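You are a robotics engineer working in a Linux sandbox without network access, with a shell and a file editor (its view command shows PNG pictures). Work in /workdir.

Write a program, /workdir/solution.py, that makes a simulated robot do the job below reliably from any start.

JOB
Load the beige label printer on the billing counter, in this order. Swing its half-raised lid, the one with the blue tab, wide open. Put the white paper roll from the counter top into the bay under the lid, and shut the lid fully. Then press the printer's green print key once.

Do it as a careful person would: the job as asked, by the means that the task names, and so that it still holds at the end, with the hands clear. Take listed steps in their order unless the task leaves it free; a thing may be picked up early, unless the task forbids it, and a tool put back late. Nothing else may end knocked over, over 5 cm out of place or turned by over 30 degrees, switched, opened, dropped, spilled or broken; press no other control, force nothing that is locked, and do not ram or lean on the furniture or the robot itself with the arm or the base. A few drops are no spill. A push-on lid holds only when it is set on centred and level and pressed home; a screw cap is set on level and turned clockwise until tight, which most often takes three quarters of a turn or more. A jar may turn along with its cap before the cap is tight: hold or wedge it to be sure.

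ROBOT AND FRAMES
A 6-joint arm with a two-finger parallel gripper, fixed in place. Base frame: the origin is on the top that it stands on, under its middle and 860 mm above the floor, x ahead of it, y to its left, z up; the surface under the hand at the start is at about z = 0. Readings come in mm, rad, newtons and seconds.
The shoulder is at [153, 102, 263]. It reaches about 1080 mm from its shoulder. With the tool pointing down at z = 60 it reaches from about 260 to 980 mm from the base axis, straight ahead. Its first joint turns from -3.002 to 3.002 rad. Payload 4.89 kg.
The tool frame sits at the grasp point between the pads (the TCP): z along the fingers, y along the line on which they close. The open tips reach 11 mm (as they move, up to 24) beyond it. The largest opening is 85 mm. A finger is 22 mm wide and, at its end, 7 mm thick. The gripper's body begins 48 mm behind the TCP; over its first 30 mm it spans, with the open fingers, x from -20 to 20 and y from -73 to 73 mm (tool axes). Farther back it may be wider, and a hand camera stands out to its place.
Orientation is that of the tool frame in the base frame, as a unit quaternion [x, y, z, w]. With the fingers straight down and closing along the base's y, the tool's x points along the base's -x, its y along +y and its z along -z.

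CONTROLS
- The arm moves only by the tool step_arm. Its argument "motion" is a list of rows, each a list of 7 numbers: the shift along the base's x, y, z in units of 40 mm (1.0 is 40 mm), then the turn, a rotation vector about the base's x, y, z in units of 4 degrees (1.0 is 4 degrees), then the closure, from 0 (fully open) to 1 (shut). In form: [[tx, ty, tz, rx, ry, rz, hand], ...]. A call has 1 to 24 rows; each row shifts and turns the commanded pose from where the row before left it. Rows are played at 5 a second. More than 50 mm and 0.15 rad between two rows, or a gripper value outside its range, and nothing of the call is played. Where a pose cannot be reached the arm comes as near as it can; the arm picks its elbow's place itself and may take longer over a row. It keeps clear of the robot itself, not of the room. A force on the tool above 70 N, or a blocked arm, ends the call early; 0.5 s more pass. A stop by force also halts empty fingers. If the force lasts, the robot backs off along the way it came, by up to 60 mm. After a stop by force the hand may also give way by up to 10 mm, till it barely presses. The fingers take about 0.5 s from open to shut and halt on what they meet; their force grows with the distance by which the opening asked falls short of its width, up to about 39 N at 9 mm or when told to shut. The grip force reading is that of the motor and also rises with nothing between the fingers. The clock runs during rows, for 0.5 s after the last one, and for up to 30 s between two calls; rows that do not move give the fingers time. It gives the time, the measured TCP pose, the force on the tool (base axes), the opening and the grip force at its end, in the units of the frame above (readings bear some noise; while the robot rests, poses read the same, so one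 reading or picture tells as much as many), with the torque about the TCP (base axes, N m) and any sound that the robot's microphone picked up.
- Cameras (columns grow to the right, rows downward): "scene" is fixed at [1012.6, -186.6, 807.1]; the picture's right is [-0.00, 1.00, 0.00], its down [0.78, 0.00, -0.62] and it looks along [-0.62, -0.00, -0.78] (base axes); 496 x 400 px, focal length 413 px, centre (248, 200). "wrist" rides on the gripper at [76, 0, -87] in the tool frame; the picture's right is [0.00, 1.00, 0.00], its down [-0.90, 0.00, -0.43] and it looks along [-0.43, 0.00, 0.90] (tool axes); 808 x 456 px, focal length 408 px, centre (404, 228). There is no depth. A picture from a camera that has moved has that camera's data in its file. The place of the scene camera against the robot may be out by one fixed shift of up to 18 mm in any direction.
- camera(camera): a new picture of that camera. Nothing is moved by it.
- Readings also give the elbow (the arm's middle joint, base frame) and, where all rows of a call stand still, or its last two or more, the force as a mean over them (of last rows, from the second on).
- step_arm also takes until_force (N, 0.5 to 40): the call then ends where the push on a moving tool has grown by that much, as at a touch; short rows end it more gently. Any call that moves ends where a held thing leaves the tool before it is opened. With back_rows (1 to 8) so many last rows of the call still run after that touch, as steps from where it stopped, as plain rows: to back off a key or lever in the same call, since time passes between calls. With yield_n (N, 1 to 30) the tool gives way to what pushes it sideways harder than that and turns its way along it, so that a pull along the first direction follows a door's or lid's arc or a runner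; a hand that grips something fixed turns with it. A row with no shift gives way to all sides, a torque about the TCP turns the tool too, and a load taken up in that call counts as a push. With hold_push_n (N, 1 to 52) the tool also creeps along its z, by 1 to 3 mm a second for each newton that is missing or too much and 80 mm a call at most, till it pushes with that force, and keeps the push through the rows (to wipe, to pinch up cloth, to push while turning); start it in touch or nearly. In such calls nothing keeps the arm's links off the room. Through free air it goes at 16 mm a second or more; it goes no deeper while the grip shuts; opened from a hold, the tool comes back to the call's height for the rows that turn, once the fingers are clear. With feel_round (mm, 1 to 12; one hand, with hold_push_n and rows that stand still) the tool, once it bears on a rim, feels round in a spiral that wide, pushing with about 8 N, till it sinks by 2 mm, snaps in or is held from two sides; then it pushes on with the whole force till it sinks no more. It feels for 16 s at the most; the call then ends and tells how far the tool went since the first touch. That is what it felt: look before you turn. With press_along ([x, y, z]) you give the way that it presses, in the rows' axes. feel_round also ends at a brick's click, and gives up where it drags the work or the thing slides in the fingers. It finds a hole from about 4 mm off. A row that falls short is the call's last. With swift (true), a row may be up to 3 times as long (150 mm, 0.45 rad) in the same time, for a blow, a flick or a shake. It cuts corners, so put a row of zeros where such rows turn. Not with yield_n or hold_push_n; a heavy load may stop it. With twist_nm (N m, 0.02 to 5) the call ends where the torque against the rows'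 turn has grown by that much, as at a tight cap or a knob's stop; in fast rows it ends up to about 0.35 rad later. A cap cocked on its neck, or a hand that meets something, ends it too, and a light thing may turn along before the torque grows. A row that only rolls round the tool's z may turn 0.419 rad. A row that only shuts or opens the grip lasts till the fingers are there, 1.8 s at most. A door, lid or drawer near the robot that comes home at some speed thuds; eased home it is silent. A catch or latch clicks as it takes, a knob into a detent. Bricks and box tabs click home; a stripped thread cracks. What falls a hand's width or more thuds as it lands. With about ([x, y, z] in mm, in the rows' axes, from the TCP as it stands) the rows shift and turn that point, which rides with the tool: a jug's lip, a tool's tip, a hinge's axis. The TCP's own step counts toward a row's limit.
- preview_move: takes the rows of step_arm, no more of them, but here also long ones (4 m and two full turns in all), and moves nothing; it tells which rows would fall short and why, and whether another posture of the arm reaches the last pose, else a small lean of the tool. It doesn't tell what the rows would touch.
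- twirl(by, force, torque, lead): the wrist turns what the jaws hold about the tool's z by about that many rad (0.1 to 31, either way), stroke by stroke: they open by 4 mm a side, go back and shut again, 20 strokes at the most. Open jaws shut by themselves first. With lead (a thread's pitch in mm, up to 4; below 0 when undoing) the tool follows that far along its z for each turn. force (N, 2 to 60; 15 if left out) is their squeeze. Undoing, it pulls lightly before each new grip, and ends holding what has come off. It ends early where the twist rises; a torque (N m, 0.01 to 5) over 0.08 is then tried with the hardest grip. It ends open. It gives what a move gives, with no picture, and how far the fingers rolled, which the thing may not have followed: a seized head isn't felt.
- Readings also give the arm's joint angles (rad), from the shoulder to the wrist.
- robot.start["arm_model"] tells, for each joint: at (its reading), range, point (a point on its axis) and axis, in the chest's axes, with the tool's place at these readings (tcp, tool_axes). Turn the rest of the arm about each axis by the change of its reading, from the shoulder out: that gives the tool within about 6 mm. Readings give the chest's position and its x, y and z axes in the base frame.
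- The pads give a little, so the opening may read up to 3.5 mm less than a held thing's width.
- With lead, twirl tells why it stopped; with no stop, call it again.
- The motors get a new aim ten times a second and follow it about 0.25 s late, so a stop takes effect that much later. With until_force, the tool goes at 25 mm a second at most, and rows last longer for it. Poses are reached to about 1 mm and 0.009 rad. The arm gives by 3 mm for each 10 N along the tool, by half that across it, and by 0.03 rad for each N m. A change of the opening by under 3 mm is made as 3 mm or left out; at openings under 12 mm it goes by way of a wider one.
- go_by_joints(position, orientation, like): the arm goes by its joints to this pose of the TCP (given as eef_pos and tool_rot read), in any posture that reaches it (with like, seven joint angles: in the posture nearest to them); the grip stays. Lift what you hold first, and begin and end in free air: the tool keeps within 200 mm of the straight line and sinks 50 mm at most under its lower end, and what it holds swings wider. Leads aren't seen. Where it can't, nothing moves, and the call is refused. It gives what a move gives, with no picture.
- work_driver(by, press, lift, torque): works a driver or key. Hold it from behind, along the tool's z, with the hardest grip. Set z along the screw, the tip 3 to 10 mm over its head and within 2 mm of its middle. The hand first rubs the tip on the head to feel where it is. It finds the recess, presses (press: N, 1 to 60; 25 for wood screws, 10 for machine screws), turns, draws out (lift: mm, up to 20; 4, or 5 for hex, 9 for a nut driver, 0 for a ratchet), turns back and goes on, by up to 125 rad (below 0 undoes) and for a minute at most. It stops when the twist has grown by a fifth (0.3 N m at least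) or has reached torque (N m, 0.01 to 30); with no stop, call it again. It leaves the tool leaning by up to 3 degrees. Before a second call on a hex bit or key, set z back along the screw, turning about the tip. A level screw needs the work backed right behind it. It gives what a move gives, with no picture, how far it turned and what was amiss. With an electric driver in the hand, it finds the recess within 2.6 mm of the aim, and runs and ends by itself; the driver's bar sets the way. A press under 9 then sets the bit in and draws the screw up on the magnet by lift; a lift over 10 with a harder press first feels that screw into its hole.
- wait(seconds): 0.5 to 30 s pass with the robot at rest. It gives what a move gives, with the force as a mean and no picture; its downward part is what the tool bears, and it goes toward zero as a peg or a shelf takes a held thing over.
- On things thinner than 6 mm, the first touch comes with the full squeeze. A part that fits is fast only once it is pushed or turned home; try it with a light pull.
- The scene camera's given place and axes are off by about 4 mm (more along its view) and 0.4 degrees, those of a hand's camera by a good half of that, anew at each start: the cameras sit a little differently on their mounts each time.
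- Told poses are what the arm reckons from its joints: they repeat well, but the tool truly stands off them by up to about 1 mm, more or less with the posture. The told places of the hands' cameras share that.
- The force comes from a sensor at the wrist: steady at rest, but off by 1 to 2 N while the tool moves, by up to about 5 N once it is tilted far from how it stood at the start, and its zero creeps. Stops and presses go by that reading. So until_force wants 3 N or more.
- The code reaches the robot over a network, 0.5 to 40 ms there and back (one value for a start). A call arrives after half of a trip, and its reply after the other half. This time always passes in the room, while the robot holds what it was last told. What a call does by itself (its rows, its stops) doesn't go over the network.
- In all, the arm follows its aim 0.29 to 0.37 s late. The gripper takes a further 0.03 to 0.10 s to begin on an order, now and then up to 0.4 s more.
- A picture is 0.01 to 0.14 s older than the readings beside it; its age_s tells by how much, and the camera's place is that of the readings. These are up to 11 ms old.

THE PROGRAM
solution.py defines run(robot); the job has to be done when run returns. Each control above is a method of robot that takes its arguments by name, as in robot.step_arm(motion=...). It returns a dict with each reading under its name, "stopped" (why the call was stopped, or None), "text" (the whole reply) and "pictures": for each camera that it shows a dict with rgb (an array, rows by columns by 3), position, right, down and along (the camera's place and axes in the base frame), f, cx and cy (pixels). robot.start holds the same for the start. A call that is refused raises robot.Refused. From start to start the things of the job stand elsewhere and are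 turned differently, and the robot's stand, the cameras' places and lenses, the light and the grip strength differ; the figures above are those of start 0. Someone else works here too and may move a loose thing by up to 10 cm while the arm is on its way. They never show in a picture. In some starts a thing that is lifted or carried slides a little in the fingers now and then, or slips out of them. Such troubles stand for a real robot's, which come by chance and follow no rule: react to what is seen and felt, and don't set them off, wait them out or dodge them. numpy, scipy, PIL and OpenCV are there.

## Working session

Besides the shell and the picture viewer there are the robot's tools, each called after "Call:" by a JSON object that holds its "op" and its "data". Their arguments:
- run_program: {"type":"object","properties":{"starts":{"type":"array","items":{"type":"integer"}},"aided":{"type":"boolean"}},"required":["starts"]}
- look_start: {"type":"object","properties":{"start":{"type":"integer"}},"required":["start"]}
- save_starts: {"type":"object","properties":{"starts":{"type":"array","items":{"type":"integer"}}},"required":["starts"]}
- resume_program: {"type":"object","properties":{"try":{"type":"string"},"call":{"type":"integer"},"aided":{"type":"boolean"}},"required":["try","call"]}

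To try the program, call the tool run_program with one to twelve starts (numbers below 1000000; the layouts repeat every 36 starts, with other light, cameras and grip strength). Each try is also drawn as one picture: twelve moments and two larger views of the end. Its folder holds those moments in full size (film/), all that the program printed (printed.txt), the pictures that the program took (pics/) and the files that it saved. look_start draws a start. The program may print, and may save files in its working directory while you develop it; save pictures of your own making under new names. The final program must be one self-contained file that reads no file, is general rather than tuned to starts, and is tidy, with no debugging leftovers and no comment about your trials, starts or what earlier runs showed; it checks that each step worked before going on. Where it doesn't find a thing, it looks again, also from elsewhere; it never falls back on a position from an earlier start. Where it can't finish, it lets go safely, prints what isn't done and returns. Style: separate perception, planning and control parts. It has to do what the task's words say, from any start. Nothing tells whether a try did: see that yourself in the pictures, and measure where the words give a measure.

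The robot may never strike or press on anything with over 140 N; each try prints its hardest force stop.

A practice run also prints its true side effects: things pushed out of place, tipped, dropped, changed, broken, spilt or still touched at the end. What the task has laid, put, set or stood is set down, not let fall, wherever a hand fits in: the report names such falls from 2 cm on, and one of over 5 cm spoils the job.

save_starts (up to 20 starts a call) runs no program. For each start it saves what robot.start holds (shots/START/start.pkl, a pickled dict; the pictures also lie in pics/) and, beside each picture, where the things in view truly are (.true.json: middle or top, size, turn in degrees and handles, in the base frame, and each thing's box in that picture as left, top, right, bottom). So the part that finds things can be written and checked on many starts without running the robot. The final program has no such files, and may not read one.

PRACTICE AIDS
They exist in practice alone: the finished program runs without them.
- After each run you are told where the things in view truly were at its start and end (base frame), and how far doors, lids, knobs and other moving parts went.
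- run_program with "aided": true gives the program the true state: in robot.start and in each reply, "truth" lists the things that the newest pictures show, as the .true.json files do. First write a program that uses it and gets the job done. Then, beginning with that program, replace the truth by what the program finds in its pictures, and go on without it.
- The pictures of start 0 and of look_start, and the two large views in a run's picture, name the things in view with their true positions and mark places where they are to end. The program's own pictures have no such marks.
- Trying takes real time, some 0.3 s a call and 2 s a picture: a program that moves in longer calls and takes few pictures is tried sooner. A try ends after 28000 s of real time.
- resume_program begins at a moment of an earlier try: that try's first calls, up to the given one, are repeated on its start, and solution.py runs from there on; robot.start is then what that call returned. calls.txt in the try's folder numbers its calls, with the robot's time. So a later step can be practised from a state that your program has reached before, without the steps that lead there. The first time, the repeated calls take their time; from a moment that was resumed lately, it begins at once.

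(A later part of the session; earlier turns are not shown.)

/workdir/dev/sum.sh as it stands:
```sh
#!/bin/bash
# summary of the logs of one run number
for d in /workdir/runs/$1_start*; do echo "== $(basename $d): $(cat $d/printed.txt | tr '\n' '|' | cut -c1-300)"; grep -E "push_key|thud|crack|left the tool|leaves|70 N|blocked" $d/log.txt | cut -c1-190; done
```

View /workdir/runs/017_start7/film.png

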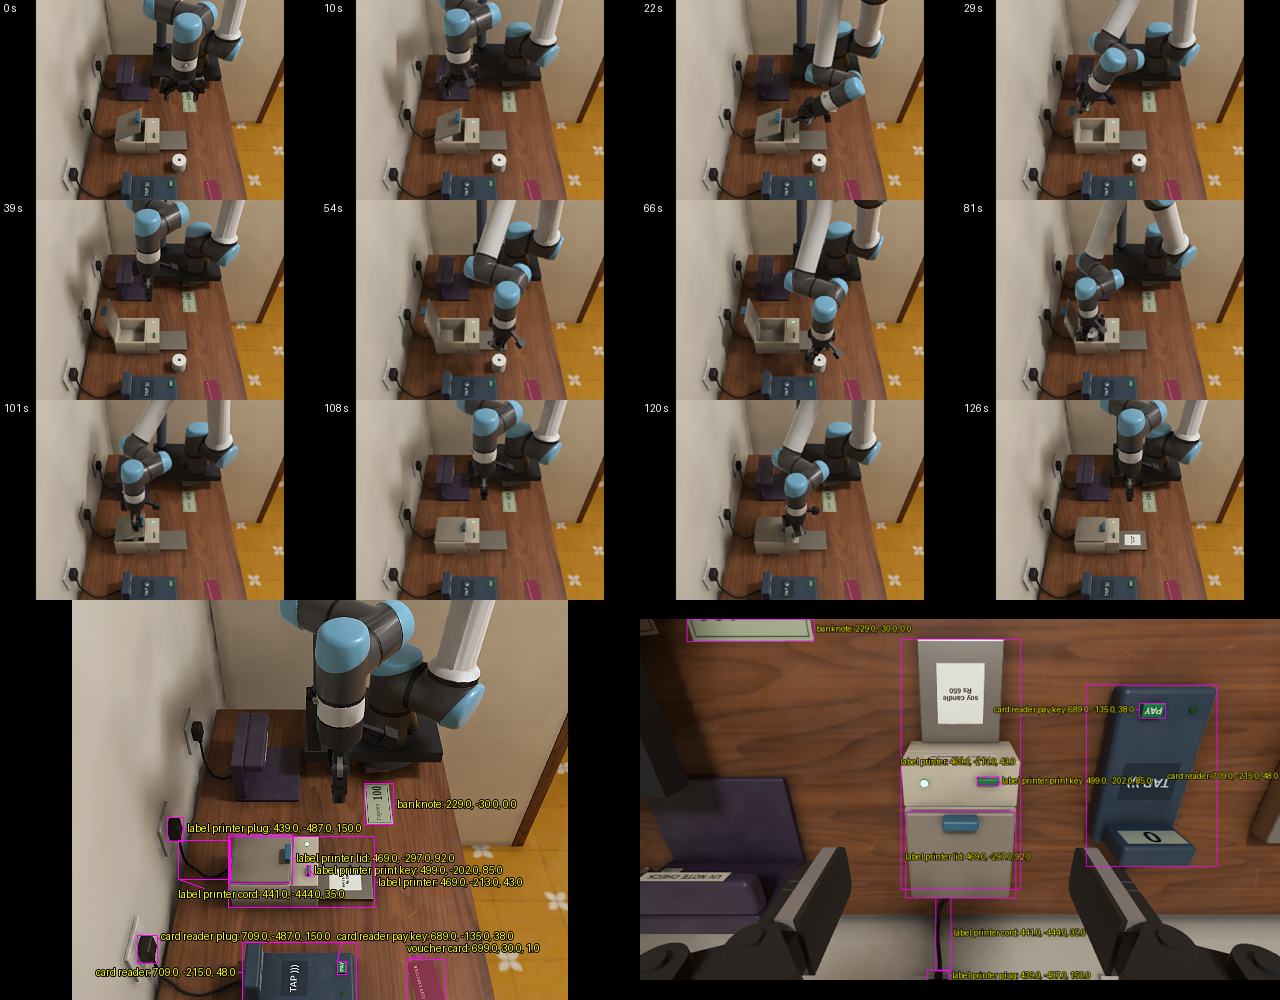

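Call:
{"op": "run_program", "data": {"starts": [4,12,13,14,16,17,18,19,20,22,23,25]}}

```text
start 4: the program ran to its end; ended at 130 s after 77 calls; force stops 0; side effects: none; picture: runs/018_start4/film.png
truly, at the start (base frame, mm): label printer lid middle [420.0, -306.0, 126.0], turned to 30.0 degrees (shut 0.0, open 100.0); thermal paper roll middle [405.0, 61.0, 29.0], turned 165.0 degrees; label printer roll bay top [420.0, -300.0, 8.0], turned 180.0 degrees; label printer print key middle [450.0, -202.0, 85.0], slid to -0.0 (shut 0.0, open 3.0); label printer plug middle [390.0, -488.0, 150.0], turned 180.0 degrees; card reader plug middle [660.0, -488.0, 150.0], turned 180.0 degrees; label printer cord middle [392.0, -444.0, 35.0]; label printer middle [420.0, -213.0, 43.0], turned 180.0 degrees; card reader cord middle [664.0, -428.0, 30.0]
truly, at the end (base frame, mm): label printer lid middle [420.0, -297.0, 92.0], turned to -0.0 degrees (shut 0.0, open 100.0); label printer print key middle [450.0, -202.0, 85.0], slid to -0.0 (shut 0.0, open 3.0); label printer middle [420.0, -213.0, 43.0], turned 180.0 degrees; card reader pay key middle [640.0, -135.0, 38.0], slid to -0.0 (shut 0.0, open 3.0); label printer plug middle [390.0, -488.0, 150.0], turned 180.0 degrees; card reader middle [660.0, -215.0, 48.0], turned 180.0 degrees; label printer cord middle [392.0, -444.0, 35.0]; banknote middle [180.0, -30.0, 0.0], its own corners [[250.0, 2.0, 0.0], [110.0, 2.0, 0.0], [110.0, -62.0, 0.0], [250.0, -62.0, 0.0]], 100% lying open; card reader plug middle [660.0, -488.0, 150.0], turned 180.0 degrees
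truly, parts that move: label printer lid turns from 0 (shut) to 100 (open) degrees: 30 at the start, -0 to 100 on the way, -0 at the end; label printer print key slides from 0 (shut) to 3 (open) mm: -0 at the start, -0 to 3 on the way, -0 at the end; card reader pay key slides from 0 (shut) to 3 (open) mm: -0 at the start, -0 to -0 on the way, -0 at the end; lost drawer slides from 0 (shut) to 336 (open) mm: 0 at the start, 0 to 0 on the way, 0 at the end
The roll slipped out of the fingers; looking for it again.
Done: the roll is in the printer, the lid is shut and a label has been printed.

start 12: the program ran to its end; ended at 112 s after 62 calls; force stops 0; side effects: none; picture: runs/018_start12/film.png
truly, at the start (base frame, mm): label printer lid middle [470.0, -306.0, 126.0], turned to 30.0 degrees (shut 0.0, open 100.0); thermal paper roll middle [546.0, 33.0, 29.0], turned 179.0 degrees; label printer roll bay top [470.0, -300.0, 8.0], turned 180.0 degrees; label printer print key middle [500.0, -202.0, 85.0], slid to -0.0 (shut 0.0, open 3.0); label printer middle [470.0, -213.0, 43.0], turned 180.0 degrees; label printer plug middle [440.0, -488.0, 150.0], turned 180.0 degrees; card reader pay key middle [690.0, -135.0, 38.0], slid to -0.0 (shut 0.0, open 3.0)
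truly, at the end (base frame, mm): label printer lid middle [470.0, -296.0, 92.0], turned to -0.0 degrees (shut 0.0, open 100.0); label printer print key middle [500.0, -202.0, 85.0], slid to -0.0 (shut 0.0, open 3.0); label printer middle [470.0, -213.0, 43.0], turned 180.0 degrees; card reader pay key middle [690.0, -135.0, 38.0], slid to -0.0 (shut 0.0, open 3.0); label printer plug middle [440.0, -488.0, 150.0], turned 180.0 degrees; card reader middle [710.0, -215.0, 48.0], turned 180.0 degrees; banknote middle [230.0, -30.0, 0.0], its own corners [[300.0, 2.0, 0.0], [160.0, 2.0, 0.0], [160.0, -62.0, 0.0], [300.0, -62.0, 0.0]], 100% lying open; label printer cord middle [442.0, -444.0, 35.0]
truly, parts that move: label printer lid turns from 0 (shut) to 100 (open) degrees: 30 at the start, -0 to 100 on the way, -0 at the end; label printer print key slides from 0 (shut) to 3 (open) mm: -0 at the start, -0 to 2.6 on the way, -0 at the end; card reader pay key slides from 0 (shut) to 3 (open) mm: -0 at the start, -0 to -0 on the way, -0 at the end
Done: the roll is in the printer, the lid is shut and a label has been printed.

start 13: the program ran to its end; ended at 110 s after 62 calls; force stops 0; side effects: none; picture: runs/018_start13/film.png
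truly, at the start (base frame, mm): label printer lid middle [469.0, -306.0, 126.0], turned to 30.0 degrees (shut 0.0, open 100.0); thermal paper roll middle [710.0, -51.0, 29.0], turned -1.0 degrees; label printer roll bay top [469.0, -300.0, 8.0], turned 180.0 degrees; label printer print key middle [499.0, -202.0, 85.0], slid to -0.0 (shut 0.0, open 3.0); voucher card middle [699.0, 30.0, 1.0], turned -172.0 degrees; card reader pay key middle [689.0, -135.0, 38.0], slid to -0.0 (shut 0.0, open 3.0)
truly, at the end (base frame, mm): label printer lid middle [469.0, -297.0, 92.0], turned to -0.0 degrees (shut 0.0, open 100.0); label printer print key middle [499.0, -202.0, 85.0], slid to -0.0 (shut 0.0, open 3.0); label printer middle [469.0, -213.0, 43.0], turned 180.0 degrees; card reader pay key middle [689.0, -135.0, 38.0], slid to -0.0 (shut 0.0, open 3.0); label printer plug middle [439.0, -488.0, 150.0], turned 180.0 degrees; card reader middle [709.0, -215.0, 48.0], turned 180.0 degrees; label printer cord middle [441.0, -444.0, 35.0]; banknote middle [229.0, -30.0, 0.0], its own corners [[299.0, 2.0, 0.0], [159.0, 2.0, 0.0], [159.0, -62.0, 0.0], [299.0, -62.0, 0.0]], 100% lying open; voucher card middle [699.0, 30.0, 1.0], turned -172.0 degrees; card reader plug middle [709.0, -488.0, 150.0], turned 180.0 degrees
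truly, parts that move: label printer lid turns from 0 (shut) to 100 (open) degrees: 30 at the start, -0 to 100 on the way, -0 at the end; label printer print key slides from 0 (shut) to 3 (open) mm: -0 at the start, -0 to 3 on the way, -0 at the end; card reader pay key slides from 0 (shut) to 3 (open) mm: -0 at the start, -0 to -0 on the way, -0 at the end
Done: the roll is in the printer, the lid is shut and a label has been printed.

start 14: the program ran to its end; ended at 110 s after 62 calls; force stops 0; side effects: none; picture: runs/018_start14/film.png
truly, at the start (base frame, mm): label printer lid middle [420.0, -356.0, 126.0], turned to 30.0 degrees (shut 0.0, open 100.0); thermal paper roll middle [510.0, 64.0, 29.0], turned -105.0 degrees; label printer roll bay top [420.0, -350.0, 8.0], turned 180.0 degrees; label printer print key middle [450.0, -252.0, 85.0], slid to -0.0 (shut 0.0, open 3.0); label printer plug middle [390.0, -538.0, 150.0], turned -180.0 degrees; label printer middle [420.0, -263.0, 43.0], turned 180.0 degrees; card reader plug middle [660.0, -538.0, 150.0], turned -180.0 degrees; label printer cord middle [392.0, -494.0, 35.0]; card reader pay key middle [640.0, -185.0, 38.0], slid to -0.0 (shut 0.0, open 3.0)
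truly, at the end (base frame, mm): label printer lid middle [420.0, -347.0, 92.0], turned to -0.0 degrees (shut 0.0, open 100.0); label printer print key middle [450.0, -252.0, 85.0], slid to -0.0 (shut 0.0, open 3.0); label printer middle [420.0, -263.0, 43.0], turned 180.0 degrees; card reader pay key middle [640.0, -185.0, 38.0], slid to -0.0 (shut 0.0, open 3.0); label printer plug middle [390.0, -538.0, 150.0], turned -180.0 degrees; card reader middle [660.0, -265.0, 48.0], turned 180.0 degrees; banknote middle [180.0, -80.0, 0.0], its own corners [[250.0, -48.0, 0.0], [110.0, -48.0, 0.0], [110.0, -112.0, 0.0], [250.0, -112.0, 0.0]], 100% lying open; label printer cord middle [392.0, -494.0, 35.0]; voucher card middle [650.0, -20.0, 1.0], turned -172.0 degrees
truly, parts that move: label printer lid turns from 0 (shut) to 100 (open) degrees: 30 at the start, -0 to 100 on the way, -0 at the end; label printer print key slides from 0 (shut) to 3 (open) mm: -0 at the start, -0 to 3 on the way, -0 at the end; card reader pay key slides from 0 (shut) to 3 (open) mm: -0 at the start, -0 to -0 on the way, -0 at the end; pens drawer slides from 0 (shut) to 336 (open) mm: 0 at the start, 0 to 0 on the way, 0 at the end
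Done: the roll is in the printer, the lid is shut and a label has been printed.

start 16: the program ran to its end; ended at 132 s after 77 calls; force stops 0; side effects: none; picture: runs/018_start16/film.png
truly, at the start (base frame, mm): label printer lid middle [470.0, -356.0, 126.0], turned to 30.0 degrees (shut 0.0, open 100.0); thermal paper roll middle [385.0, 17.0, 29.0], turned 154.0 degrees; label printer roll bay top [470.0, -350.0, 8.0], turned 180.0 degrees; label printer print key middle [500.0, -252.0, 85.0], slid to -0.0 (shut 0.0, open 3.0); note checker plug middle [130.0, -538.0, 150.0], turned 180.0 degrees; label printer plug middle [440.0, -538.0, 150.0], turned 180.0 degrees; note checker middle [130.0, -360.0, 65.0], turned 180.0 degrees; note checker cord middle [132.0, -502.0, 37.0]; label printer cord middle [442.0, -494.0, 35.0]
truly, at the end (base frame, mm): label printer lid middle [470.0, -347.0, 92.0], turned to -0.0 degrees (shut 0.0, open 100.0); label printer print key middle [500.0, -252.0, 85.0], slid to -0.0 (shut 0.0, open 3.0); label printer middle [470.0, -263.0, 43.0], turned 180.0 degrees; card reader pay key middle [690.0, -185.0, 38.0], slid to -0.0 (shut 0.0, open 3.0); label printer plug middle [440.0, -538.0, 150.0], turned 180.0 degrees; card reader middle [710.0, -265.0, 48.0], turned 180.0 degrees; label printer cord middle [442.0, -494.0, 35.0]; banknote middle [230.0, -80.0, 0.0], its own corners [[300.0, -48.0, 0.0], [160.0, -48.0, 0.0], [160.0, -112.0, 0.0], [300.0, -112.0, 0.0]], 100% lying open
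truly, parts that move: label printer lid turns from 0 (shut) to 100 (open) degrees: 30 at the start, -0 to 100 on the way, -0 at the end; label printer print key slides from 0 (shut) to 3 (open) mm: -0 at the start, -0 to 3 on the way, -0 at the end; card reader pay key slides from 0 (shut) to 3 (open) mm: -0 at the start, -0 to -0 on the way, -0 at the end; lost drawer slides from 0 (shut) to 336 (open) mm: 0 at the start, 0 to 0 on the way, 0 at the end
The roll slipped out of the fingers; looking for it again.
Done: the roll is in the printer, the lid is shut and a label has been printed.

start 17: the program ran to its end; ended at 128 s after 77 calls; force stops 0; side effects: none; picture: runs/018_start17/film.png
truly, at the start (base frame, mm): label printer lid middle [470.0, -306.0, 126.0], turned to 30.0 degrees (shut 0.0, open 100.0); thermal paper roll middle [530.0, 38.0, 29.0], turned 27.0 degrees; label printer roll bay top [470.0, -300.0, 8.0], turned 180.0 degrees; label printer print key middle [500.0, -202.0, 85.0], slid to -0.0 (shut 0.0, open 3.0); label printer plug middle [440.0, -488.0, 150.0], turned 180.0 degrees; label printer middle [470.0, -213.0, 43.0], turned 180.0 degrees; label printer cord middle [442.0, -444.0, 35.0]; card reader pay key middle [690.0, -135.0, 38.0], slid to -0.0 (shut 0.0, open 3.0); card reader middle [710.0, -215.0, 48.0], turned 180.0 degrees
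truly, at the end (base frame, mm): label printer lid middle [470.0, -297.0, 92.0], turned to -0.0 degrees (shut 0.0, open 100.0); label printer print key middle [500.0, -202.0, 85.0], slid to -0.0 (shut 0.0, open 3.0); label printer middle [470.0, -213.0, 43.0], turned 180.0 degrees; card reader pay key middle [690.0, -135.0, 38.0], slid to -0.0 (shut 0.0, open 3.0); label printer plug middle [440.0, -488.0, 150.0], turned 180.0 degrees; card reader middle [710.0, -215.0, 48.0], turned 180.0 degrees; label printer cord middle [442.0, -444.0, 35.0]; banknote middle [230.0, -30.0, 0.0], its own corners [[300.0, 2.0, 0.0], [160.0, 2.0, 0.0], [160.0, -62.0, 0.0], [300.0, -62.0, 0.0]], 100% lying open
truly, parts that move: label printer lid turns from 0 (shut) to 100 (open) degrees: 30 at the start, -0 to 100 on the way, -0 at the end; label printer print key slides from 0 (shut) to 3 (open) mm: -0 at the start, -0 to 3 on the way, -0 at the end; card reader pay key slides from 0 (shut) to 3 (open) mm: -0 at the start, -0 to -0 on the way, -0 at the end
The roll slipped out of the fingers; looking for it again.
Done: the roll is in the printer, the lid is shut and a label has been printed.

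start 18: the program ran to its end; ended at 108 s after 62 calls; force stops 0; side effects: none; picture: runs/018_start18/film.png
truly, at the start (base frame, mm): label printer lid middle [470.0, -356.0, 126.0], turned to 30.0 degrees (shut 0.0, open 100.0); thermal paper roll middle [594.0, 15.0, 29.0], turned -92.0 degrees; label printer roll bay top [470.0, -350.0, 8.0], turned 180.0 degrees; label printer print key middle [500.0, -252.0, 85.0], slid to -0.0 (shut 0.0, open 3.0); label printer plug middle [440.0, -538.0, 150.0], turned 180.0 degrees; label printer middle [470.0, -263.0, 43.0], turned 180.0 degrees; note checker plug middle [130.0, -538.0, 150.0], turned 180.0 degrees; label printer cord middle [442.0, -494.0, 35.0]; note checker middle [130.0, -360.0, 65.0], turned 180.0 degrees; note checker cord middle [132.0, -502.0, 37.0]
truly, at the end (base frame, mm): label printer lid middle [470.0, -346.0, 92.0], turned to -0.0 degrees (shut 0.0, open 100.0); label printer print key middle [500.0, -252.0, 85.0], slid to -0.0 (shut 0.0, open 3.0); label printer middle [470.0, -263.0, 43.0], turned 180.0 degrees; card reader pay key middle [690.0, -185.0, 38.0], slid to -0.0 (shut 0.0, open 3.0); label printer plug middle [440.0, -538.0, 150.0], turned 180.0 degrees; card reader middle [710.0, -265.0, 48.0], turned 180.0 degrees; label printer cord middle [442.0, -494.0, 35.0]; banknote middle [230.0, -80.0, 0.0], its own corners [[300.0, -48.0, 0.0], [160.0, -48.0, 0.0], [160.0, -112.0, 0.0], [300.0, -112.0, 0.0]], 100% lying open; voucher card middle [700.0, -20.0, 1.0], turned -172.0 degrees
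truly, parts that move: label printer lid turns from 0 (shut) to 100 (open) degrees: 30 at the start, -0 to 100 on the way, -0 at the end; label printer print key slides from 0 (shut) to 3 (open) mm: -0 at the start, -0 to 2.5 on the way, -0 at the end; card reader pay key slides from 0 (shut) to 3 (open) mm: -0 at the start, -0 to -0 on the way, -0 at the end; pens drawer slides from 0 (shut) to 336 (open) mm: 0 at the start, 0 to 0 on the way, 0 at the end
Done: the roll is in the printer, the lid is shut and a label has been printed.

start 19: the program ran to its end; ended at 115 s after 70 calls; force stops 0; side effects: none; picture: runs/018_start19/film.png
truly, at the start (base frame, mm): label printer lid middle [469.0, -305.0, 126.0], turned to 30.0 degrees (shut 0.0, open 100.0); thermal paper roll middle [579.0, -94.0, 29.0], turned 8.0 degrees; label printer roll bay top [469.0, -300.0, 8.0], turned -180.0 degrees; label printer print key middle [499.0, -201.0, 85.0], slid to -0.0 (shut 0.0, open 3.0); label printer plug middle [439.0, -487.0, 150.0], turned -180.0 degrees; card reader plug middle [709.0, -487.0, 150.0], turned -180.0 degrees; label printer middle [469.0, -212.0, 43.0], turned -180.0 degrees; card reader middle [709.0, -215.0, 48.0], turned -180.0 degrees; label printer cord middle [441.0, -444.0, 35.0]; card reader pay key middle [689.0, -135.0, 38.0], slid to -0.0 (shut 0.0, open 3.0); card reader cord middle [713.0, -427.0, 30.0]
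truly, at the end (base frame, mm): label printer lid middle [469.0, -297.0, 92.0], turned to -0.0 degrees (shut 0.0, open 100.0); label printer print key middle [499.0, -202.0, 85.0], slid to -0.0 (shut 0.0, open 3.0); label printer middle [469.0, -213.0, 43.0], turned 180.0 degrees; card reader pay key middle [689.0, -135.0, 38.0], slid to -0.0 (shut 0.0, open 3.0); label printer plug middle [439.0, -487.0, 150.0], turned -180.0 degrees; card reader middle [709.0, -215.0, 48.0], turned -180.0 degrees; label printer cord middle [441.0, -444.0, 35.0]; banknote middle [229.0, -30.0, 0.0], its own corners [[299.0, 2.0, 0.0], [159.0, 2.0, 0.0], [159.0, -62.0, 0.0], [299.0, -62.0, 0.0]], 100% lying open; voucher card middle [699.0, 30.0, 1.0], turned -172.0 degrees; card reader plug middle [709.0, -487.0, 150.0], turned -180.0 degrees
truly, parts that move: label printer lid turns from 0 (shut) to 100 (open) degrees: 30 at the start, -0 to 100 on the way, -0 at the end; label printer print key slides from 0 (shut) to 3 (open) mm: -0 at the start, -0 to 3 on the way, -0 at the end; card reader pay key slides from 0 (shut) to 3 (open) mm: -0 at the start, -0 to -0 on the way, -0 at the end
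Done: the roll is in the printer, the lid is shut and a label has been printed.

start 20: the program ran to its end; ended at 111 s after 62 calls; force stops 0; side effects: none; picture: runs/018_start20/film.png
truly, at the start (base frame, mm): label printer lid middle [469.0, -355.0, 126.0], turned to 30.0 degrees (shut 0.0, open 100.0); thermal paper roll middle [763.0, 79.0, 29.0], turned -145.0 degrees; label printer roll bay top [469.0, -350.0, 8.0], turned -180.0 degrees; label printer print key middle [499.0, -251.0, 85.0], slid to -0.0 (shut 0.0, open 3.0); label printer middle [469.0, -262.0, 43.0], turned -180.0 degrees; card reader pay key middle [689.0, -185.0, 38.0], slid to -0.0 (shut 0.0, open 3.0); label printer plug middle [439.0, -537.0, 150.0], turned -180.0 degrees; card reader middle [709.0, -265.0, 48.0], turned -180.0 degrees
truly, at the end (base frame, mm): label printer lid middle [469.0, -346.0, 92.0], turned to -0.0 degrees (shut 0.0, open 100.0); label printer print key middle [499.0, -251.0, 85.0], slid to -0.0 (shut 0.0, open 3.0); label printer middle [469.0, -262.0, 43.0], turned -180.0 degrees; card reader pay key middle [689.0, -185.0, 38.0], slid to -0.0 (shut 0.0, open 3.0); label printer plug middle [439.0, -537.0, 150.0], turned -180.0 degrees; card reader middle [709.0, -265.0, 48.0], turned -180.0 degrees; label printer cord middle [441.0, -494.0, 35.0]; banknote middle [229.0, -80.0, 0.0], its own corners [[299.0, -48.0, 0.0], [159.0, -48.0, 0.0], [159.0, -112.0, 0.0], [299.0, -112.0, 0.0]], 100% lying open; voucher card middle [699.0, -20.0, 1.0], turned -172.0 degrees; card reader plug middle [709.0, -537.0, 150.0], turned -180.0 degrees
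truly, parts that move: label printer lid turns from 0 (shut) to 100 (open) degrees: 30 at the start, -0 to 100 on the way, -0 at the end; label printer print key slides from 0 (shut) to 3 (open) mm: -0 at the start, -0 to 3 on the way, -0 at the end; card reader pay key slides from 0 (shut) to 3 (open) mm: -0 at the start, -0 to -0 on the way, -0 at the end; pens drawer slides from 0 (shut) to 336 (open) mm: 0 at the start, 0 to 0 on the way, 0 at the end; bags drawer slides from 0 (shut) to 336 (open) mm: 0 at the start, 0 to 0 on the way, 0 at the end
Done: the roll is in the printer, the lid is shut and a label has been printed.

start 22: the program ran to its end; ended at 112 s after 65 calls; force stops 0; side effects: none; picture: runs/018_start22/film.png
truly, at the start (base frame, mm): label printer lid middle [470.0, -356.0, 126.0], turned to 30.0 degrees (shut 0.0, open 100.0); thermal paper roll middle [616.0, -49.0, 29.0], turned -99.0 degrees; label printer print key middle [500.0, -252.0, 85.0], slid to -0.0 (shut 0.0, open 3.0); note checker plug middle [130.0, -538.0, 150.0], turned 180.0 degrees; note checker middle [130.0, -360.0, 65.0], turned 180.0 degrees; note checker cord middle [132.0, -502.0, 37.0]; label printer plug middle [440.0, -538.0, 150.0], turned 180.0 degrees; label printer cord middle [442.0, -494.0, 35.0]
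truly, at the end (base frame, mm): label printer lid middle [470.0, -348.0, 92.0], turned to -0.0 degrees (shut 0.0, open 100.0); label printer print key middle [500.0, -253.0, 85.0], slid to -0.0 (shut 0.0, open 3.0); label printer middle [470.0, -264.0, 43.0], turned 180.0 degrees; card reader pay key middle [690.0, -185.0, 38.0], slid to -0.0 (shut 0.0, open 3.0); label printer plug middle [440.0, -538.0, 150.0], turned 180.0 degrees; card reader middle [710.0, -265.0, 48.0], turned 180.0 degrees; label printer cord middle [442.0, -494.0, 35.0]; banknote middle [230.0, -80.0, 0.0], its own corners [[300.0, -48.0, 0.0], [160.0, -48.0, 0.0], [160.0, -112.0, 0.0], [300.0, -112.0, 0.0]], 100% lying open; voucher card middle [700.0, -20.0, 1.0], turned -172.0 degrees
truly, parts that move: label printer lid turns from 0 (shut) to 100 (open) degrees: 30 at the start, -0 to 100 on the way, -0 at the end; label printer print key slides from 0 (shut) to 3 (open) mm: -0 at the start, -0 to 3 on the way, -0 at the end; card reader pay key slides from 0 (shut) to 3 (open) mm: -0 at the start, -0 to -0 on the way, -0 at the end
Done: the roll is in the printer, the lid is shut and a label has been printed.

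start 23: the program ran to its end; ended at 124 s after 123 calls; force stops 0; side effects: none; picture: runs/018_start23/film.png
truly, at the start (base frame, mm): label printer lid middle [420.0, -356.0, 126.0], turned to 30.0 degrees (shut 0.0, open 100.0); thermal paper roll middle [391.0, 47.0, 29.0], turned 71.0 degrees; label printer roll bay top [420.0, -350.0, 8.0], turned 180.0 degrees; label printer print key middle [450.0, -252.0, 85.0], slid to -0.0 (shut 0.0, open 3.0); note checker plug middle [80.0, -538.0, 150.0], turned -180.0 degrees; note checker middle [80.0, -360.0, 65.0], turned -180.0 degrees; note checker cord middle [82.0, -502.0, 37.0]; label printer plug middle [390.0, -538.0, 150.0], turned -180.0 degrees
truly, at the end (base frame, mm): label printer lid middle [420.0, -347.0, 92.0], turned to -0.0 degrees (shut 0.0, open 100.0); label printer print key middle [450.0, -252.0, 85.0], slid to -0.0 (shut 0.0, open 3.0); label printer middle [420.0, -263.0, 43.0], turned 180.0 degrees; card reader pay key middle [640.0, -185.0, 38.0], slid to -0.0 (shut 0.0, open 3.0); label printer plug middle [390.0, -538.0, 150.0], turned -180.0 degrees; card reader middle [660.0, -265.0, 48.0], turned 180.0 degrees; label printer cord middle [392.0, -494.0, 35.0]; banknote middle [180.0, -80.0, 0.0], its own corners [[250.0, -48.0, 0.0], [110.0, -48.0, 0.0], [110.0, -112.0, 0.0], [250.0, -112.0, 0.0]], 100% lying open
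truly, parts that move: label printer lid turns from 0 (shut) to 100 (open) degrees: 30 at the start, -0 to 100 on the way, -0 at the end; label printer print key slides from 0 (shut) to 3 (open) mm: -0 at the start, -0 to 3 on the way, -0 at the end; card reader pay key slides from 0 (shut) to 3 (open) mm: -0 at the start, -0 to -0 on the way, -0 at the end; pens drawer slides from 0 (shut) to 336 (open) mm: 0 at the start, 0 to 0 on the way, 0 at the end; lost drawer slides from 0 (shut) to 336 (open) mm: 0 at the start, 0 to 0 on the way, 0 at the end
Done: the roll is in the printer, the lid is shut and a label has been printed.

start 25: the program ran to its end; ended at 143 s after 84 calls; force stops 0; side effects: none; picture: runs/018_start25/film.png
truly, at the start (base frame, mm): label printer lid middle [469.0, -305.0, 126.0], turned to 30.0 degrees (shut 0.0, open 100.0); thermal paper roll middle [417.0, 41.0, 29.0], turned -157.0 degrees; label printer print key middle [499.0, -201.0, 85.0], slid to -0.0 (shut 0.0, open 3.0); label printer middle [469.0, -212.0, 43.0], turned -180.0 degrees; label printer plug middle [439.0, -487.0, 150.0], turned -180.0 degrees; card reader pay key middle [689.0, -135.0, 38.0], slid to -0.0 (shut 0.0, open 3.0); card reader plug middle [709.0, -487.0, 150.0], turned -180.0 degrees; card reader middle [709.0, -215.0, 48.0], turned -180.0 degrees; label printer cord middle [441.0, -444.0, 35.0]
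truly, at the end (base frame, mm): label printer lid middle [469.0, -296.0, 92.0], turned to -0.0 degrees (shut 0.0, open 100.0); label printer print key middle [499.0, -201.0, 85.0], slid to -0.0 (shut 0.0, open 3.0); label printer middle [469.0, -212.0, 43.0], turned -180.0 degrees; card reader pay key middle [689.0, -135.0, 38.0], slid to -0.0 (shut 0.0, open 3.0); label printer plug middle [439.0, -487.0, 150.0], turned -180.0 degrees; card reader middle [709.0, -215.0, 48.0], turned -180.0 degrees; label printer cord middle [441.0, -444.0, 35.0]; banknote middle [229.0, -30.0, 0.0], its own corners [[299.0, 2.0, 0.0], [159.0, 2.0, 0.0], [159.0, -62.0, 0.0], [299.0, -62.0, 0.0]], 100% lying open; voucher card middle [699.0, 30.0, 1.0], turned -172.0 degrees; card reader plug middle [709.0, -487.0, 150.0], turned -180.0 degrees
truly, parts that move: label printer lid turns from 0 (shut) to 100 (open) degrees: 30 at the start, -0 to 100 on the way, -0 at the end; label printer print key slides from 0 (shut) to 3 (open) mm: -0 at the start, -0 to 3 on the way, -0 at the end; card reader pay key slides from 0 (shut) to 3 (open) mm: -0 at the start, -0 to -0 on the way, -0 at the end
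The roll slipped out of the fingers; looking for it again.
Done: the roll is in the printer, the lid is shut and a label has been printed.
```

```bash
cd /workdir && dev/sum.sh 018
```

```text
== 018_start12: Done: the roll is in the printer, the lid is shut and a label has been printed.|
105.6 move<push_key<press_key 9  [502.9, -188.8, 111.4] F [-0.7, 1.6, 0.3] gap 0.0 q7 0.45  click 
107.5 move<push_key<press_key 6  [502.7, -179.2, 111.5] F [-0.4, -0.5, 0.2] gap 0.0 q7 0.468   
== 018_start13: Done: the roll is in the printer, the lid is shut and a label has been printed.|
103.4 move<push_key<press_key 9  [500.2, -189.0, 110.9] F [0.6, 3.4, 0.3] gap 0.0 q7 0.447  click 
105.2 move<push_key<press_key 6  [500.3, -181.2, 110.8] F [-0.2, -0.3, 0.2] gap 0.0 q7 0.459   
== 018_start14: Done: the roll is in the printer, the lid is shut and a label has been printed.|
103.2 move<push_key<press_key 9  [450.9, -239.7, 111.0] F [0.8, 4.0, 0.1] gap 0.0 q7 0.29  click 
105.0 move<push_key<press_key 6  [451.0, -230.1, 111.8] F [0.0, 0.7, -0.8] gap 0.0 q7 0.305   
== 018_start16: The roll slipped out of the fingers; looking for it again.|Done: the roll is in the printer, the lid is shut and a label has been printed.|
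57.0 move<load_roll 15  [424.6, -123.0, 162.7] F [0.1, 0.4, -0.5] gap 0.0 q7 1.672 stopped in row 6: the held thing left the tool; the commande thud 
125.0 move<push_key<press_key 9  [502.0, -240.0, 111.2] F [0.7, 3.8, 0.5] gap 0.0 q7 0.367  click 
126.8 move<push_key<press_key 6  [501.6, -231.8, 111.3] F [0.3, -0.2, 0.0] gap 0.0 q7 0.38   
== 018_start17: The roll slipped out of the fingers; looking for it again.|Done: the roll is in the printer, the lid is shut and a label has been printed.|
54.0 move<load_roll 7  [530.7, 38.7, 162.6] F [-0.3, -0.1, 0.1] gap 8.4 q7 2.152 stopped in row 7: the held thing left the tool; the commande thud 
121.5 move<push_key<press_key 9  [502.6, -189.2, 111.4] F [0.4, 3.5, 0.4] gap 0.0 q7 0.445  click 
123.3 move<push_key<press_key 6  [502.7, -181.2, 110.9] F [-0.9, 0.2, 0.8] gap 0.0 q7 0.456   
== 018_start18: Done: the roll is in the printer, the lid is shut and a label has been printed.|
101.7 move<push_key<press_key 9  [502.4, -238.8, 111.3] F [1.0, 2.5, 0.4] gap 0.0 q7 0.368  click 
103.5 move<push_key<press_key 6  [503.1, -229.7, 111.4] F [-0.5, -0.3, -0.3] gap 0.0 q7 0.384   
== 018_start19: Done: the roll is in the printer, the lid is shut and a label has been printed.|
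93.2 feel<push_lid<shut_lid 13 {'until_force': 6.0} [468.0, -264.2, 114.5] F [-0.5, 0.3, 0.8] gap 60.5 q7 0.721 stopped in row 11: the force on the tool changed by as much  thud 
108.4 move<push_key<press_key 9  [500.8, -189.7, 111.0] F [-1.8, 3.7, 0.6] gap 0.0 q7 0.447  click 
110.3 move<push_key<press_key 6  [500.0, -181.4, 111.0] F [-0.1, -1.0, -0.7] gap 0.0 q7 0.459   
== 018_start20: Done: the roll is in the printer, the lid is shut and a label has been printed.|
104.6 move<push_key<press_key 9  [501.2, -239.0, 110.7] F [0.3, 2.5, -0.4] gap 0.0 q7 0.365  click 
106.4 move<push_key<press_key 6  [502.0, -229.8, 111.2] F [-0.2, -0.4, -0.2] gap 0.0 q7 0.382   
== 018_start22: Done: the roll is in the printer, the lid is shut and a label has been printed.|
90.8 feel<push_lid<shut_lid 13 {'until_force': 6.0} [471.0, -318.6, 114.8] F [0.1, -0.5, 1.5] gap 60.3 q7 0.654 stopped in row 11: the force on the tool changed by as much  thud 
105.8 move<push_key<press_key 9  [502.4, -240.5, 110.9] F [-0.5, 2.7, 0.6] gap 0.0 q7 0.363  click 
107.6 move<push_key<press_key 6  [502.2, -232.2, 111.1] F [0.2, -0.6, 0.1] gap 0.0 q7 0.375   
== 018_start23: Done: the roll is in the printer, the lid is shut and a label has been printed.|
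117.7 move<push_key<press_key 9  [452.7, -239.5, 111.7] F [0.4, 3.5, -0.1] gap 0.0 q7 0.297  click 
119.6 move<push_key<press_key 6  [453.5, -231.7, 111.7] F [-0.1, 0.0, -0.4] gap 0.0 q7 0.311   
== 018_start25: The roll slipped out of the fingers; looking for it again.|Done: the roll is in the printer, the lid is shut and a label has been printed.|
68.3 move<load_roll 7  [505.1, 31.7, 126.0] F [0.5, -0.3, -0.4] gap 0.0 q7 2.122 stopped in row 5: the held thing left the tool; the commande  
135.9 move<push_key<press_key 9  [501.0, -189.1, 111.3] F [-1.1, 2.9, 0.8] gap 0.0 q7 0.445  click 
137.9 move<push_key<press_key 6  [501.0, -180.7, 111.3] F [0.4, 0.1, -0.1] gap 0.0 q7 0.463   
== 018_start4: The roll slipped out of the fingers; looking for it again.|Done: the roll is in the printer, the lid is shut and a label has been printed.|
55.6 move<load_roll 15  [410.8, -31.7, 163.1] F [-0.1, 0.4, -0.7] gap 0.0 q7 1.876 stopped in row 4: the held thing left the tool; the commande thud 
123.3 move<push_key<press_key 9  [453.3, -190.3, 111.5] F [-0.3, 3.0, -0.1] gap 0.0 q7 0.37  click 
125.2 move<push_key<press_key 6  [453.4, -181.7, 111.9] F [0.1, -0.8, -0.9] gap 0.0 q7 0.394   
```

```bash
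cd /workdir && for s in 16 4; do echo == $s; grep -v preview runs/018_start$s/log.txt | cut -c1-200 | sed -n '/left the tool/,/bay_is_loaded/p' | grep -v nudge; done; for s in 19 22 23; do echo == $s; grep -v preview runs/018_start$s/log.txt | cut -c1-200 | sed -n '/picture 6/,/lid_lift/p' | grep -v nudge; done
```

```text
== 16
57.0 move<load_roll 15  [424.6, -123.0, 162.7] F [0.1, 0.4, -0.5] gap 0.0 q7 1.672 stopped in row 6: the held thing left the tool; the commande thud 
58.6 load_roll 0 {'seconds': 1.0} [424.6, -122.8, 162.6] F [-0.1, 0.4, -0.8] gap 0.0 q7 1.674   
62.2 move<travel<look_from<find_roll 15  [424.9, -122.2, 218.4] F [-0.1, 0.3, 0.3] gap 0.0 q7 0.901   
   picture 9 wrist
    find_rolls [((True, [404.7, -76.4, 28.6, 0.0]), 1.1)]
65.6 move<travel<look_from<find_roll 3  [404.7, -77.0, 218.5] F [-0.4, 0.1, -0.1] gap 85.0 q7 0.97   
   picture 10 wrist
    find_rolls [((True, [404.7, -76.6, 28.5, 0.0]), 1.08)]
    grasps (192, [(45, 0.0, 85.0, 51.0), (30, 0.0, 85.0, 51.0), (60, 0.0, 85.0, 51.0)])
70.6 move<take_roll<load_roll 17  [404.4, -77.3, 96.4] F [0.1, 0.3, 0.3] gap 85.0 q7 0.18   
   picture 11 wrist
    find_rolls [((True, [404.4, -77.0, 28.7, 0.0]), 1.08)]
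73.5 feel<take_roll<load_roll 5 {'until_force': 5.0} [405.2, -76.6, 51.0] F [-0.1, 0.5, 0.4] gap 85.0 q7 0.183   
77.2 move<load_roll 7  [404.4, -76.3, 162.6] F [0.3, 0.5, -1.2] gap 55.8 q7 0.18   
80.3 move<load_roll 12  [470.1, -350.8, 163.0] F [0.1, 0.3, -1.3] gap 55.0 q7 -0.171   
85.2 feel<set_down<load_roll 12 {'until_force': 4.0} [469.9, -350.2, 63.0] F [0.3, -0.1, 1.2] gap 55.0 q7 -0.161 stopped in row 12: the force on the tool changed by as much   
90.8 move<travel<look_from<watch_printer 17  [470.5, -265.2, 330.6] F [0.3, -0.2, 0.0] gap 62.8 q7 0.726   
   picture 12 wrist
    track_printer (('', [469.6, -414.5, -0.3, 100.4]), 0.89)
    bay_is_loaded True
== 4
55.6 move<load_roll 15  [410.8, -31.7, 163.1] F [-0.1, 0.4, -0.7] gap 0.0 q7 1.876 stopped in row 4: the held thing left the tool; the commande thud 
57.1 load_roll 0 {'seconds': 1.0} [410.8, -31.8, 163.1] F [-0.2, 0.0, -1.2] gap 0.0 q7 1.878   
60.7 move<travel<look_from<find_roll 15  [410.3, -31.6, 218.6] F [0.3, -0.3, -0.4] gap 0.0 q7 1.091   
   picture 9 wrist
    find_rolls [((True, [407.7, 50.5, 28.5, 0.0]), 0.9)]
64.8 move<travel<look_from<find_roll 8  [407.9, 50.5, 218.2] F [-0.1, 0.4, 0.2] gap 85.0 q7 1.332   
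   picture 10 wrist
    find_rolls [((True, [407.6, 51.4, 28.5, 0.0]), 1.07)]
    grasps (192, [(-45, 0.0, 85.0, 51.0), (45, 0.0, 85.0, 51.0), (-60, 0.0, 85.0, 51.0)])
69.7 move<take_roll<load_roll 17  [407.5, 50.9, 96.7] F [-0.3, -0.9, 0.2] gap 85.0 q7 2.112   
   picture 11 wrist
    find_rolls [((True, [408.6, 51.6, 28.1, 0.0]), 1.08)]
72.6 feel<take_roll<load_roll 5 {'until_force': 5.0} [408.1, 51.6, 51.2] F [-0.8, 0.2, -0.9] gap 85.0 q7 2.114   
76.5 move<load_roll 7  [407.1, 51.0, 162.7] F [-0.4, -0.8, -1.4] gap 55.0 q7 2.112   
80.1 move<load_roll 15  [420.1, -300.7, 162.6] F [-0.2, 0.1, -1.5] gap 55.0 q7 1.372   
85.2 feel<set_down<load_roll 11 {'until_force': 4.0} [421.8, -300.9, 59.2] F [0.0, -0.1, -0.1] gap 55.0 q7 1.374 stopped in row 11: the force on the tool changed by as much   
90.2 move<travel<look_from<watch_printer 17  [420.5, -215.1, 330.2] F [-0.1, -0.1, -0.1] gap 63.2 q7 0.714   
   picture 12 wrist
    track_printer (('', [420.8, -364.3, -0.1, 96.7]), 0.85)
    bay_is_loaded True
== 19
   picture 6 scene
    track_printer (('', [460.0, -360.5, 0.1, 29.6]), 0.85)
    track_printer (('', [460.0, -360.5, 0.1, 29.6]), 0.85)
    track_printer (('', [315.2, 6.4, -41.3, 42.2]), 0.25)
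17.4 move<travel<look_from<watch_printer 2  [460.1, -240.8, 330.3] F [0.3, 0.1, 0.0] gap 85.0 q7 2.311   
   picture 7 wrist
    track_printer (('', [466.2, -368.8, 0.5, 28.0]), 0.66)
21.9 move<travel<look_from<watch_printer 18  [464.2, -218.4, 330.3] F [-0.2, -0.3, -0.3] gap 85.0 q7 0.77   
   picture 8 wrist
    track_printer (('', [470.9, -364.2, 0.9, 27.8]), 0.67)
27.3 move<push_lid<open_lid 16  [468.7, -191.6, 158.7] F [-0.5, 0.9, -1.6] gap 0.0 q7 1.028   
35.1 feel<push_lid<open_lid 24 {'until_force': 6.0} [469.6, -324.6, 221.8] F [-0.3, 1.6, -0.5] gap 0.0 q7 0.719   
36.9 feel<push_lid<open_lid 4 {'until_force': 6.0} [470.5, -351.8, 226.7] F [-0.6, 0.8, -0.6] gap 0.0 q7 0.672   
39.6 feel<push_lid<open_lid 10 {'until_force': 3.0} [470.5, -360.9, 227.3] F [-0.4, 0.2, -0.1] gap 0.0 q7 0.654 stopped in row 10: the force on the tool changed by as much   
40.9 move<shift<open_lid 3  [470.1, -335.6, 237.7] F [-0.8, 0.1, -1.0] gap 0.0 q7 0.689   
43.8 move<travel<look_from<watch_printer 11  [468.6, -214.0, 330.7] F [-0.3, -0.7, -0.5] gap 0.0 q7 0.771   
   picture 9 wrist
    track_printer (('', [468.6, -362.3, 0.2, 94.3]), 0.73)
   picture 10 scene
    find_rolls [((True, [569.8, -90.0, 28.5, 0.0]), 1.07), ((False, [935.3, 61.5, 28.5, -0.6]), 0.63)]
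49.2 move<travel<look_from<find_roll 10  [569.9, -90.4, 218.4] F [-0.3, 0.3, 0.7] gap 85.0 q7 1.131   
   picture 11 wrist
    find_rolls [((True, [578.2, -91.3, 28.4, 0.0]), 1.07)]
    grasps (192, [(-45, 0.0, 85.0, 51.0), (45, 0.0, 85.0, 51.0), (-60, 0.0, 85.0, 51.0)])
54.3 move<take_roll<load_roll 17  [577.5, -90.8, 95.9] F [-0.4, 0.0, 0.5] gap 85.0 q7 1.92   
   picture 12 wrist
    find_rolls [((True, [580.4, -90.1, 28.3, 0.0]), 0.7)]
57.3 feel<take_roll<load_roll 5 {'until_force': 5.0} [578.1, -92.1, 51.3] F [0.0, -0.1, 0.6] gap 85.0 q7 1.915   
61.1 move<load_roll 7  [578.0, -91.3, 162.7] F [-0.9, -0.4, -1.3] gap 55.8 q7 1.92   
64.2 move<load_roll 12  [468.1, -297.4, 162.8] F [0.2, 0.4, -1.5] gap 55.8 q7 1.461   
69.3 feel<set_down<load_roll 11 {'until_force': 4.0} [468.4, -298.8, 59.7] F [-0.4, -0.7, 0.7] gap 55.8 q7 1.45 stopped in row 11: the force on the tool changed by as much   
74.5 move<travel<look_from<watch_printer 17  [468.4, -212.2, 330.3] F [-0.2, -1.0, -0.9] gap 63.6 q7 0.791   
   picture 13 wrist
    track_printer (('', [467.9, -361.6, -0.2, 94.4]), 0.64)
    bay_is_loaded True
79.3 move<push_lid<shut_lid 9  [467.6, -405.5, 269.4] F [-0.8, -0.2, 0.3] gap 60.5 q7 0.56   
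89.0 feel<push_lid<shut_lid 24 {'until_force': 8.0} [467.7, -268.7, 140.9] F [-0.1, -0.5, -0.1] gap 60.5 q7 0.712   
90.5 feel<push_lid<shut_lid 2 {'until_force': 8.0} [467.9, -264.7, 122.9] F [-0.5, -0.1, 0.4] gap 60.5 q7 0.719   
93.2 feel<push_lid<shut_lid 13 {'until_force': 6.0} [468.0, -264.2, 114.5] F [-0.5, 0.3, 0.8] gap 60.5 q7 0.721 stopped in row 11: the force on the tool changed by as much  thud 
    lid_lift -0.1973229545145614
== 22
   picture 6 wrist
    track_printer (('', [470.5, -415.5, 0.0, 28.8]), 0.98)
24.7 move<push_lid<open_lid 15  [470.4, -244.2, 160.0] F [-0.3, -0.2, 1.4] gap 0.0 q7 0.901   
32.4 feel<push_lid<open_lid 24 {'until_force': 6.0} [470.1, -376.5, 222.1] F [-0.4, 0.1, 0.3] gap 0.0 q7 0.661   
34.1 feel<push_lid<open_lid 4 {'until_force': 6.0} [469.9, -403.7, 225.8] F [-0.6, -0.1, 0.2] gap 0.0 q7 0.62   
36.5 feel<push_lid<open_lid 9 {'until_force': 3.0} [470.6, -411.5, 227.9] F [-0.4, 0.0, 0.7] gap 0.0 q7 0.611 stopped in row 9: the force on the tool changed by as much a  
37.8 move<shift<open_lid 3  [470.9, -386.0, 237.8] F [-0.4, -0.5, 0.6] gap 0.0 q7 0.641   
40.6 move<travel<look_from<watch_printer 11  [470.5, -265.5, 330.5] F [0.0, -0.1, 0.4] gap 0.0 q7 0.716   
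   picture 7 wrist
    track_printer (('', [470.4, -415.8, -0.0, 96.8]), 0.86)
   picture 8 scene
    find_rolls [((True, [633.4, -47.0, 28.5, 0.0]), 1.07), ((False, [-331.5, 174.6, 28.5, 2.7]), 0.6)]
46.8 move<travel<look_from<find_roll 13  [633.6, -47.2, 218.2] F [0.1, 0.4, 0.7] gap 85.3 q7 1.258   
   picture 9 wrist
    find_rolls [((True, [616.9, -49.1, 28.5, 0.0]), 1.08)]
    grasps (192, [(-45, 0.0, 85.0, 51.0), (45, 0.0, 85.0, 51.0), (-60, 0.0, 85.0, 51.0)])
51.8 move<take_roll<load_roll 17  [617.0, -49.2, 95.5] F [0.1, -0.1, 0.6] gap 85.3 q7 2.023   
   picture 10 wrist
    find_rolls [((True, [617.3, -48.6, 28.1, 0.0]), 1.09)]
54.4 feel<take_roll<load_roll 5 {'until_force': 5.0} [616.5, -48.9, 51.1] F [0.5, -0.1, 0.5] gap 85.3 q7 2.028   
58.2 move<load_roll 7  [616.9, -49.1, 163.4] F [-0.1, -0.3, -0.6] gap 55.2 q7 2.032   
62.0 move<load_roll 16  [470.5, -351.3, 162.7] F [0.1, 0.1, -0.7] gap 55.2 q7 1.396   
67.1 feel<set_down<load_roll 11 {'until_force': 4.0} [471.1, -351.4, 59.2] F [-0.2, 0.1, 0.8] gap 55.2 q7 1.396 stopped in row 11: the force on the tool changed by as much   
72.2 move<travel<look_from<watch_printer 17  [469.3, -265.9, 330.5] F [0.6, -0.5, -0.1] gap 63.1 q7 0.723   
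   picture 11 wrist
    track_printer (('', [470.3, -415.6, -0.0, 96.8]), 0.77)
    bay_is_loaded True
76.9 move<push_lid<shut_lid 9  [470.9, -463.2, 267.4] F [0.2, -0.3, 0.3] gap 60.3 q7 0.511   
86.7 feel<push_lid<shut_lid 24 {'until_force': 8.0} [470.9, -323.1, 141.9] F [0.0, 0.3, 0.9] gap 60.3 q7 0.641   
88.1 feel<push_lid<shut_lid 2 {'until_force': 8.0} [470.8, -318.6, 122.8] F [-0.1, 0.2, 0.7] gap 60.3 q7 0.646   
90.8 feel<push_lid<shut_lid 13 {'until_force': 6.0} [471.0, -318.6, 114.8] F [0.1, -0.5, 1.5] gap 60.3 q7 0.654 stopped in row 11: the force on the tool changed by as much  thud 
    lid_lift 0.02407407407406481
== 23
   picture 6 scene
    find_rolls [((True, [386.3, 36.6, 28.5, 0.0]), 1.05), ((False, [234.6, -90.2, 28.5, 97.3]), 0.68), ((False, [-473.6, 101.2, 28.5, 35.9]), 0.65)]
44.0 move<travel<look_from<find_roll 13  [385.7, 37.4, 219.0] F [-0.1, -0.1, 0.5] gap 85.1 q7 1.265   
   picture 7 wrist
    find_rolls [((True, [391.8, 47.6, 28.5, 0.0]), 1.07)]
    grasps (192, [(-45, 0.0, 85.0, 51.0), (45, 0.0, 85.0, 51.0), (-60, 0.0, 85.0, 51.0)])
49.0 move<take_roll<load_roll 17  [392.3, 46.9, 95.9] F [-0.2, 0.3, 0.4] gap 85.1 q7 2.1   
   picture 8 wrist
    find_rolls []
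53.4 move<travel<look_from<find_roll 17  [391.8, 47.6, 218.2] F [-0.1, 0.5, 0.6] gap 85.1 q7 1.306   
   picture 9 wrist
    find_rolls [((True, [318.7, 64.0, 28.5, 0.0]), 1.08)]
56.4 move<travel<look_from<find_roll 8  [318.2, 64.2, 218.5] F [0.0, 0.0, 0.7] gap 85.1 q7 1.3   
   picture 10 wrist
    find_rolls [((True, [317.9, 63.4, 28.5, 0.0]), 1.07)]
    grasps (192, [(-60, 0.0, 85.0, 51.0), (-30, 0.0, 85.0, 51.0), (30, 0.0, 85.0, 51.0)])
62.3 move<take_roll<load_roll 18  [318.6, 63.1, 96.0] F [0.6, 1.1, 1.1] gap 85.1 q7 2.484   
   picture 11 wrist
    find_rolls [((True, [318.5, 63.2, 28.0, 0.0]), 1.09)]
64.9 feel<take_roll<load_roll 5 {'until_force': 5.0} [318.3, 63.5, 51.5] F [0.8, 1.3, 0.6] gap 85.1 q7 2.478   
68.9 move<load_roll 7  [317.8, 63.8, 162.9] F [0.5, 1.0, -0.9] gap 55.9 q7 2.485   
73.4 move<load_roll 19  [415.9, -353.9, 162.3] F [0.8, 1.3, -0.8] gap 55.9 q7 1.403   
78.5 feel<set_down<load_roll 11 {'until_force': 4.0} [416.4, -353.6, 59.7] F [0.8, 1.2, 1.2] gap 55.9 q7 1.417 stopped in row 11: the force on the tool changed by as much   
83.7 move<travel<look_from<watch_printer 17  [420.9, -264.7, 330.4] F [-0.1, 0.0, -0.4] gap 63.5 q7 0.642   
   picture 12 wrist
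    track_printer (('', [419.8, -414.4, -0.5, 96.6]), 0.85)
    bay_is_loaded True
88.5 move<push_lid<shut_lid 9  [419.0, -461.7, 267.6] F [0.2, 0.7, 0.3] gap 60.4 q7 0.433   
98.5 feel<push_lid<shut_lid 24 {'until_force': 8.0} [420.8, -321.8, 141.2] F [0.1, 0.0, 0.7] gap 60.4 q7 0.574   
99.9 feel<push_lid<shut_lid 2 {'until_force': 8.0} [420.7, -318.1, 121.9] F [-0.1, -0.2, 0.9] gap 60.4 q7 0.579   
102.6 feel<push_lid<shut_lid 13 {'until_force': 6.0} [420.9, -317.9, 115.4] F [-0.5, 0.6, 1.7] gap 60.4 q7 0.574 stopped in row 11: the force on the tool changed by as much   
    lid_lift 0.6873987236681529
```

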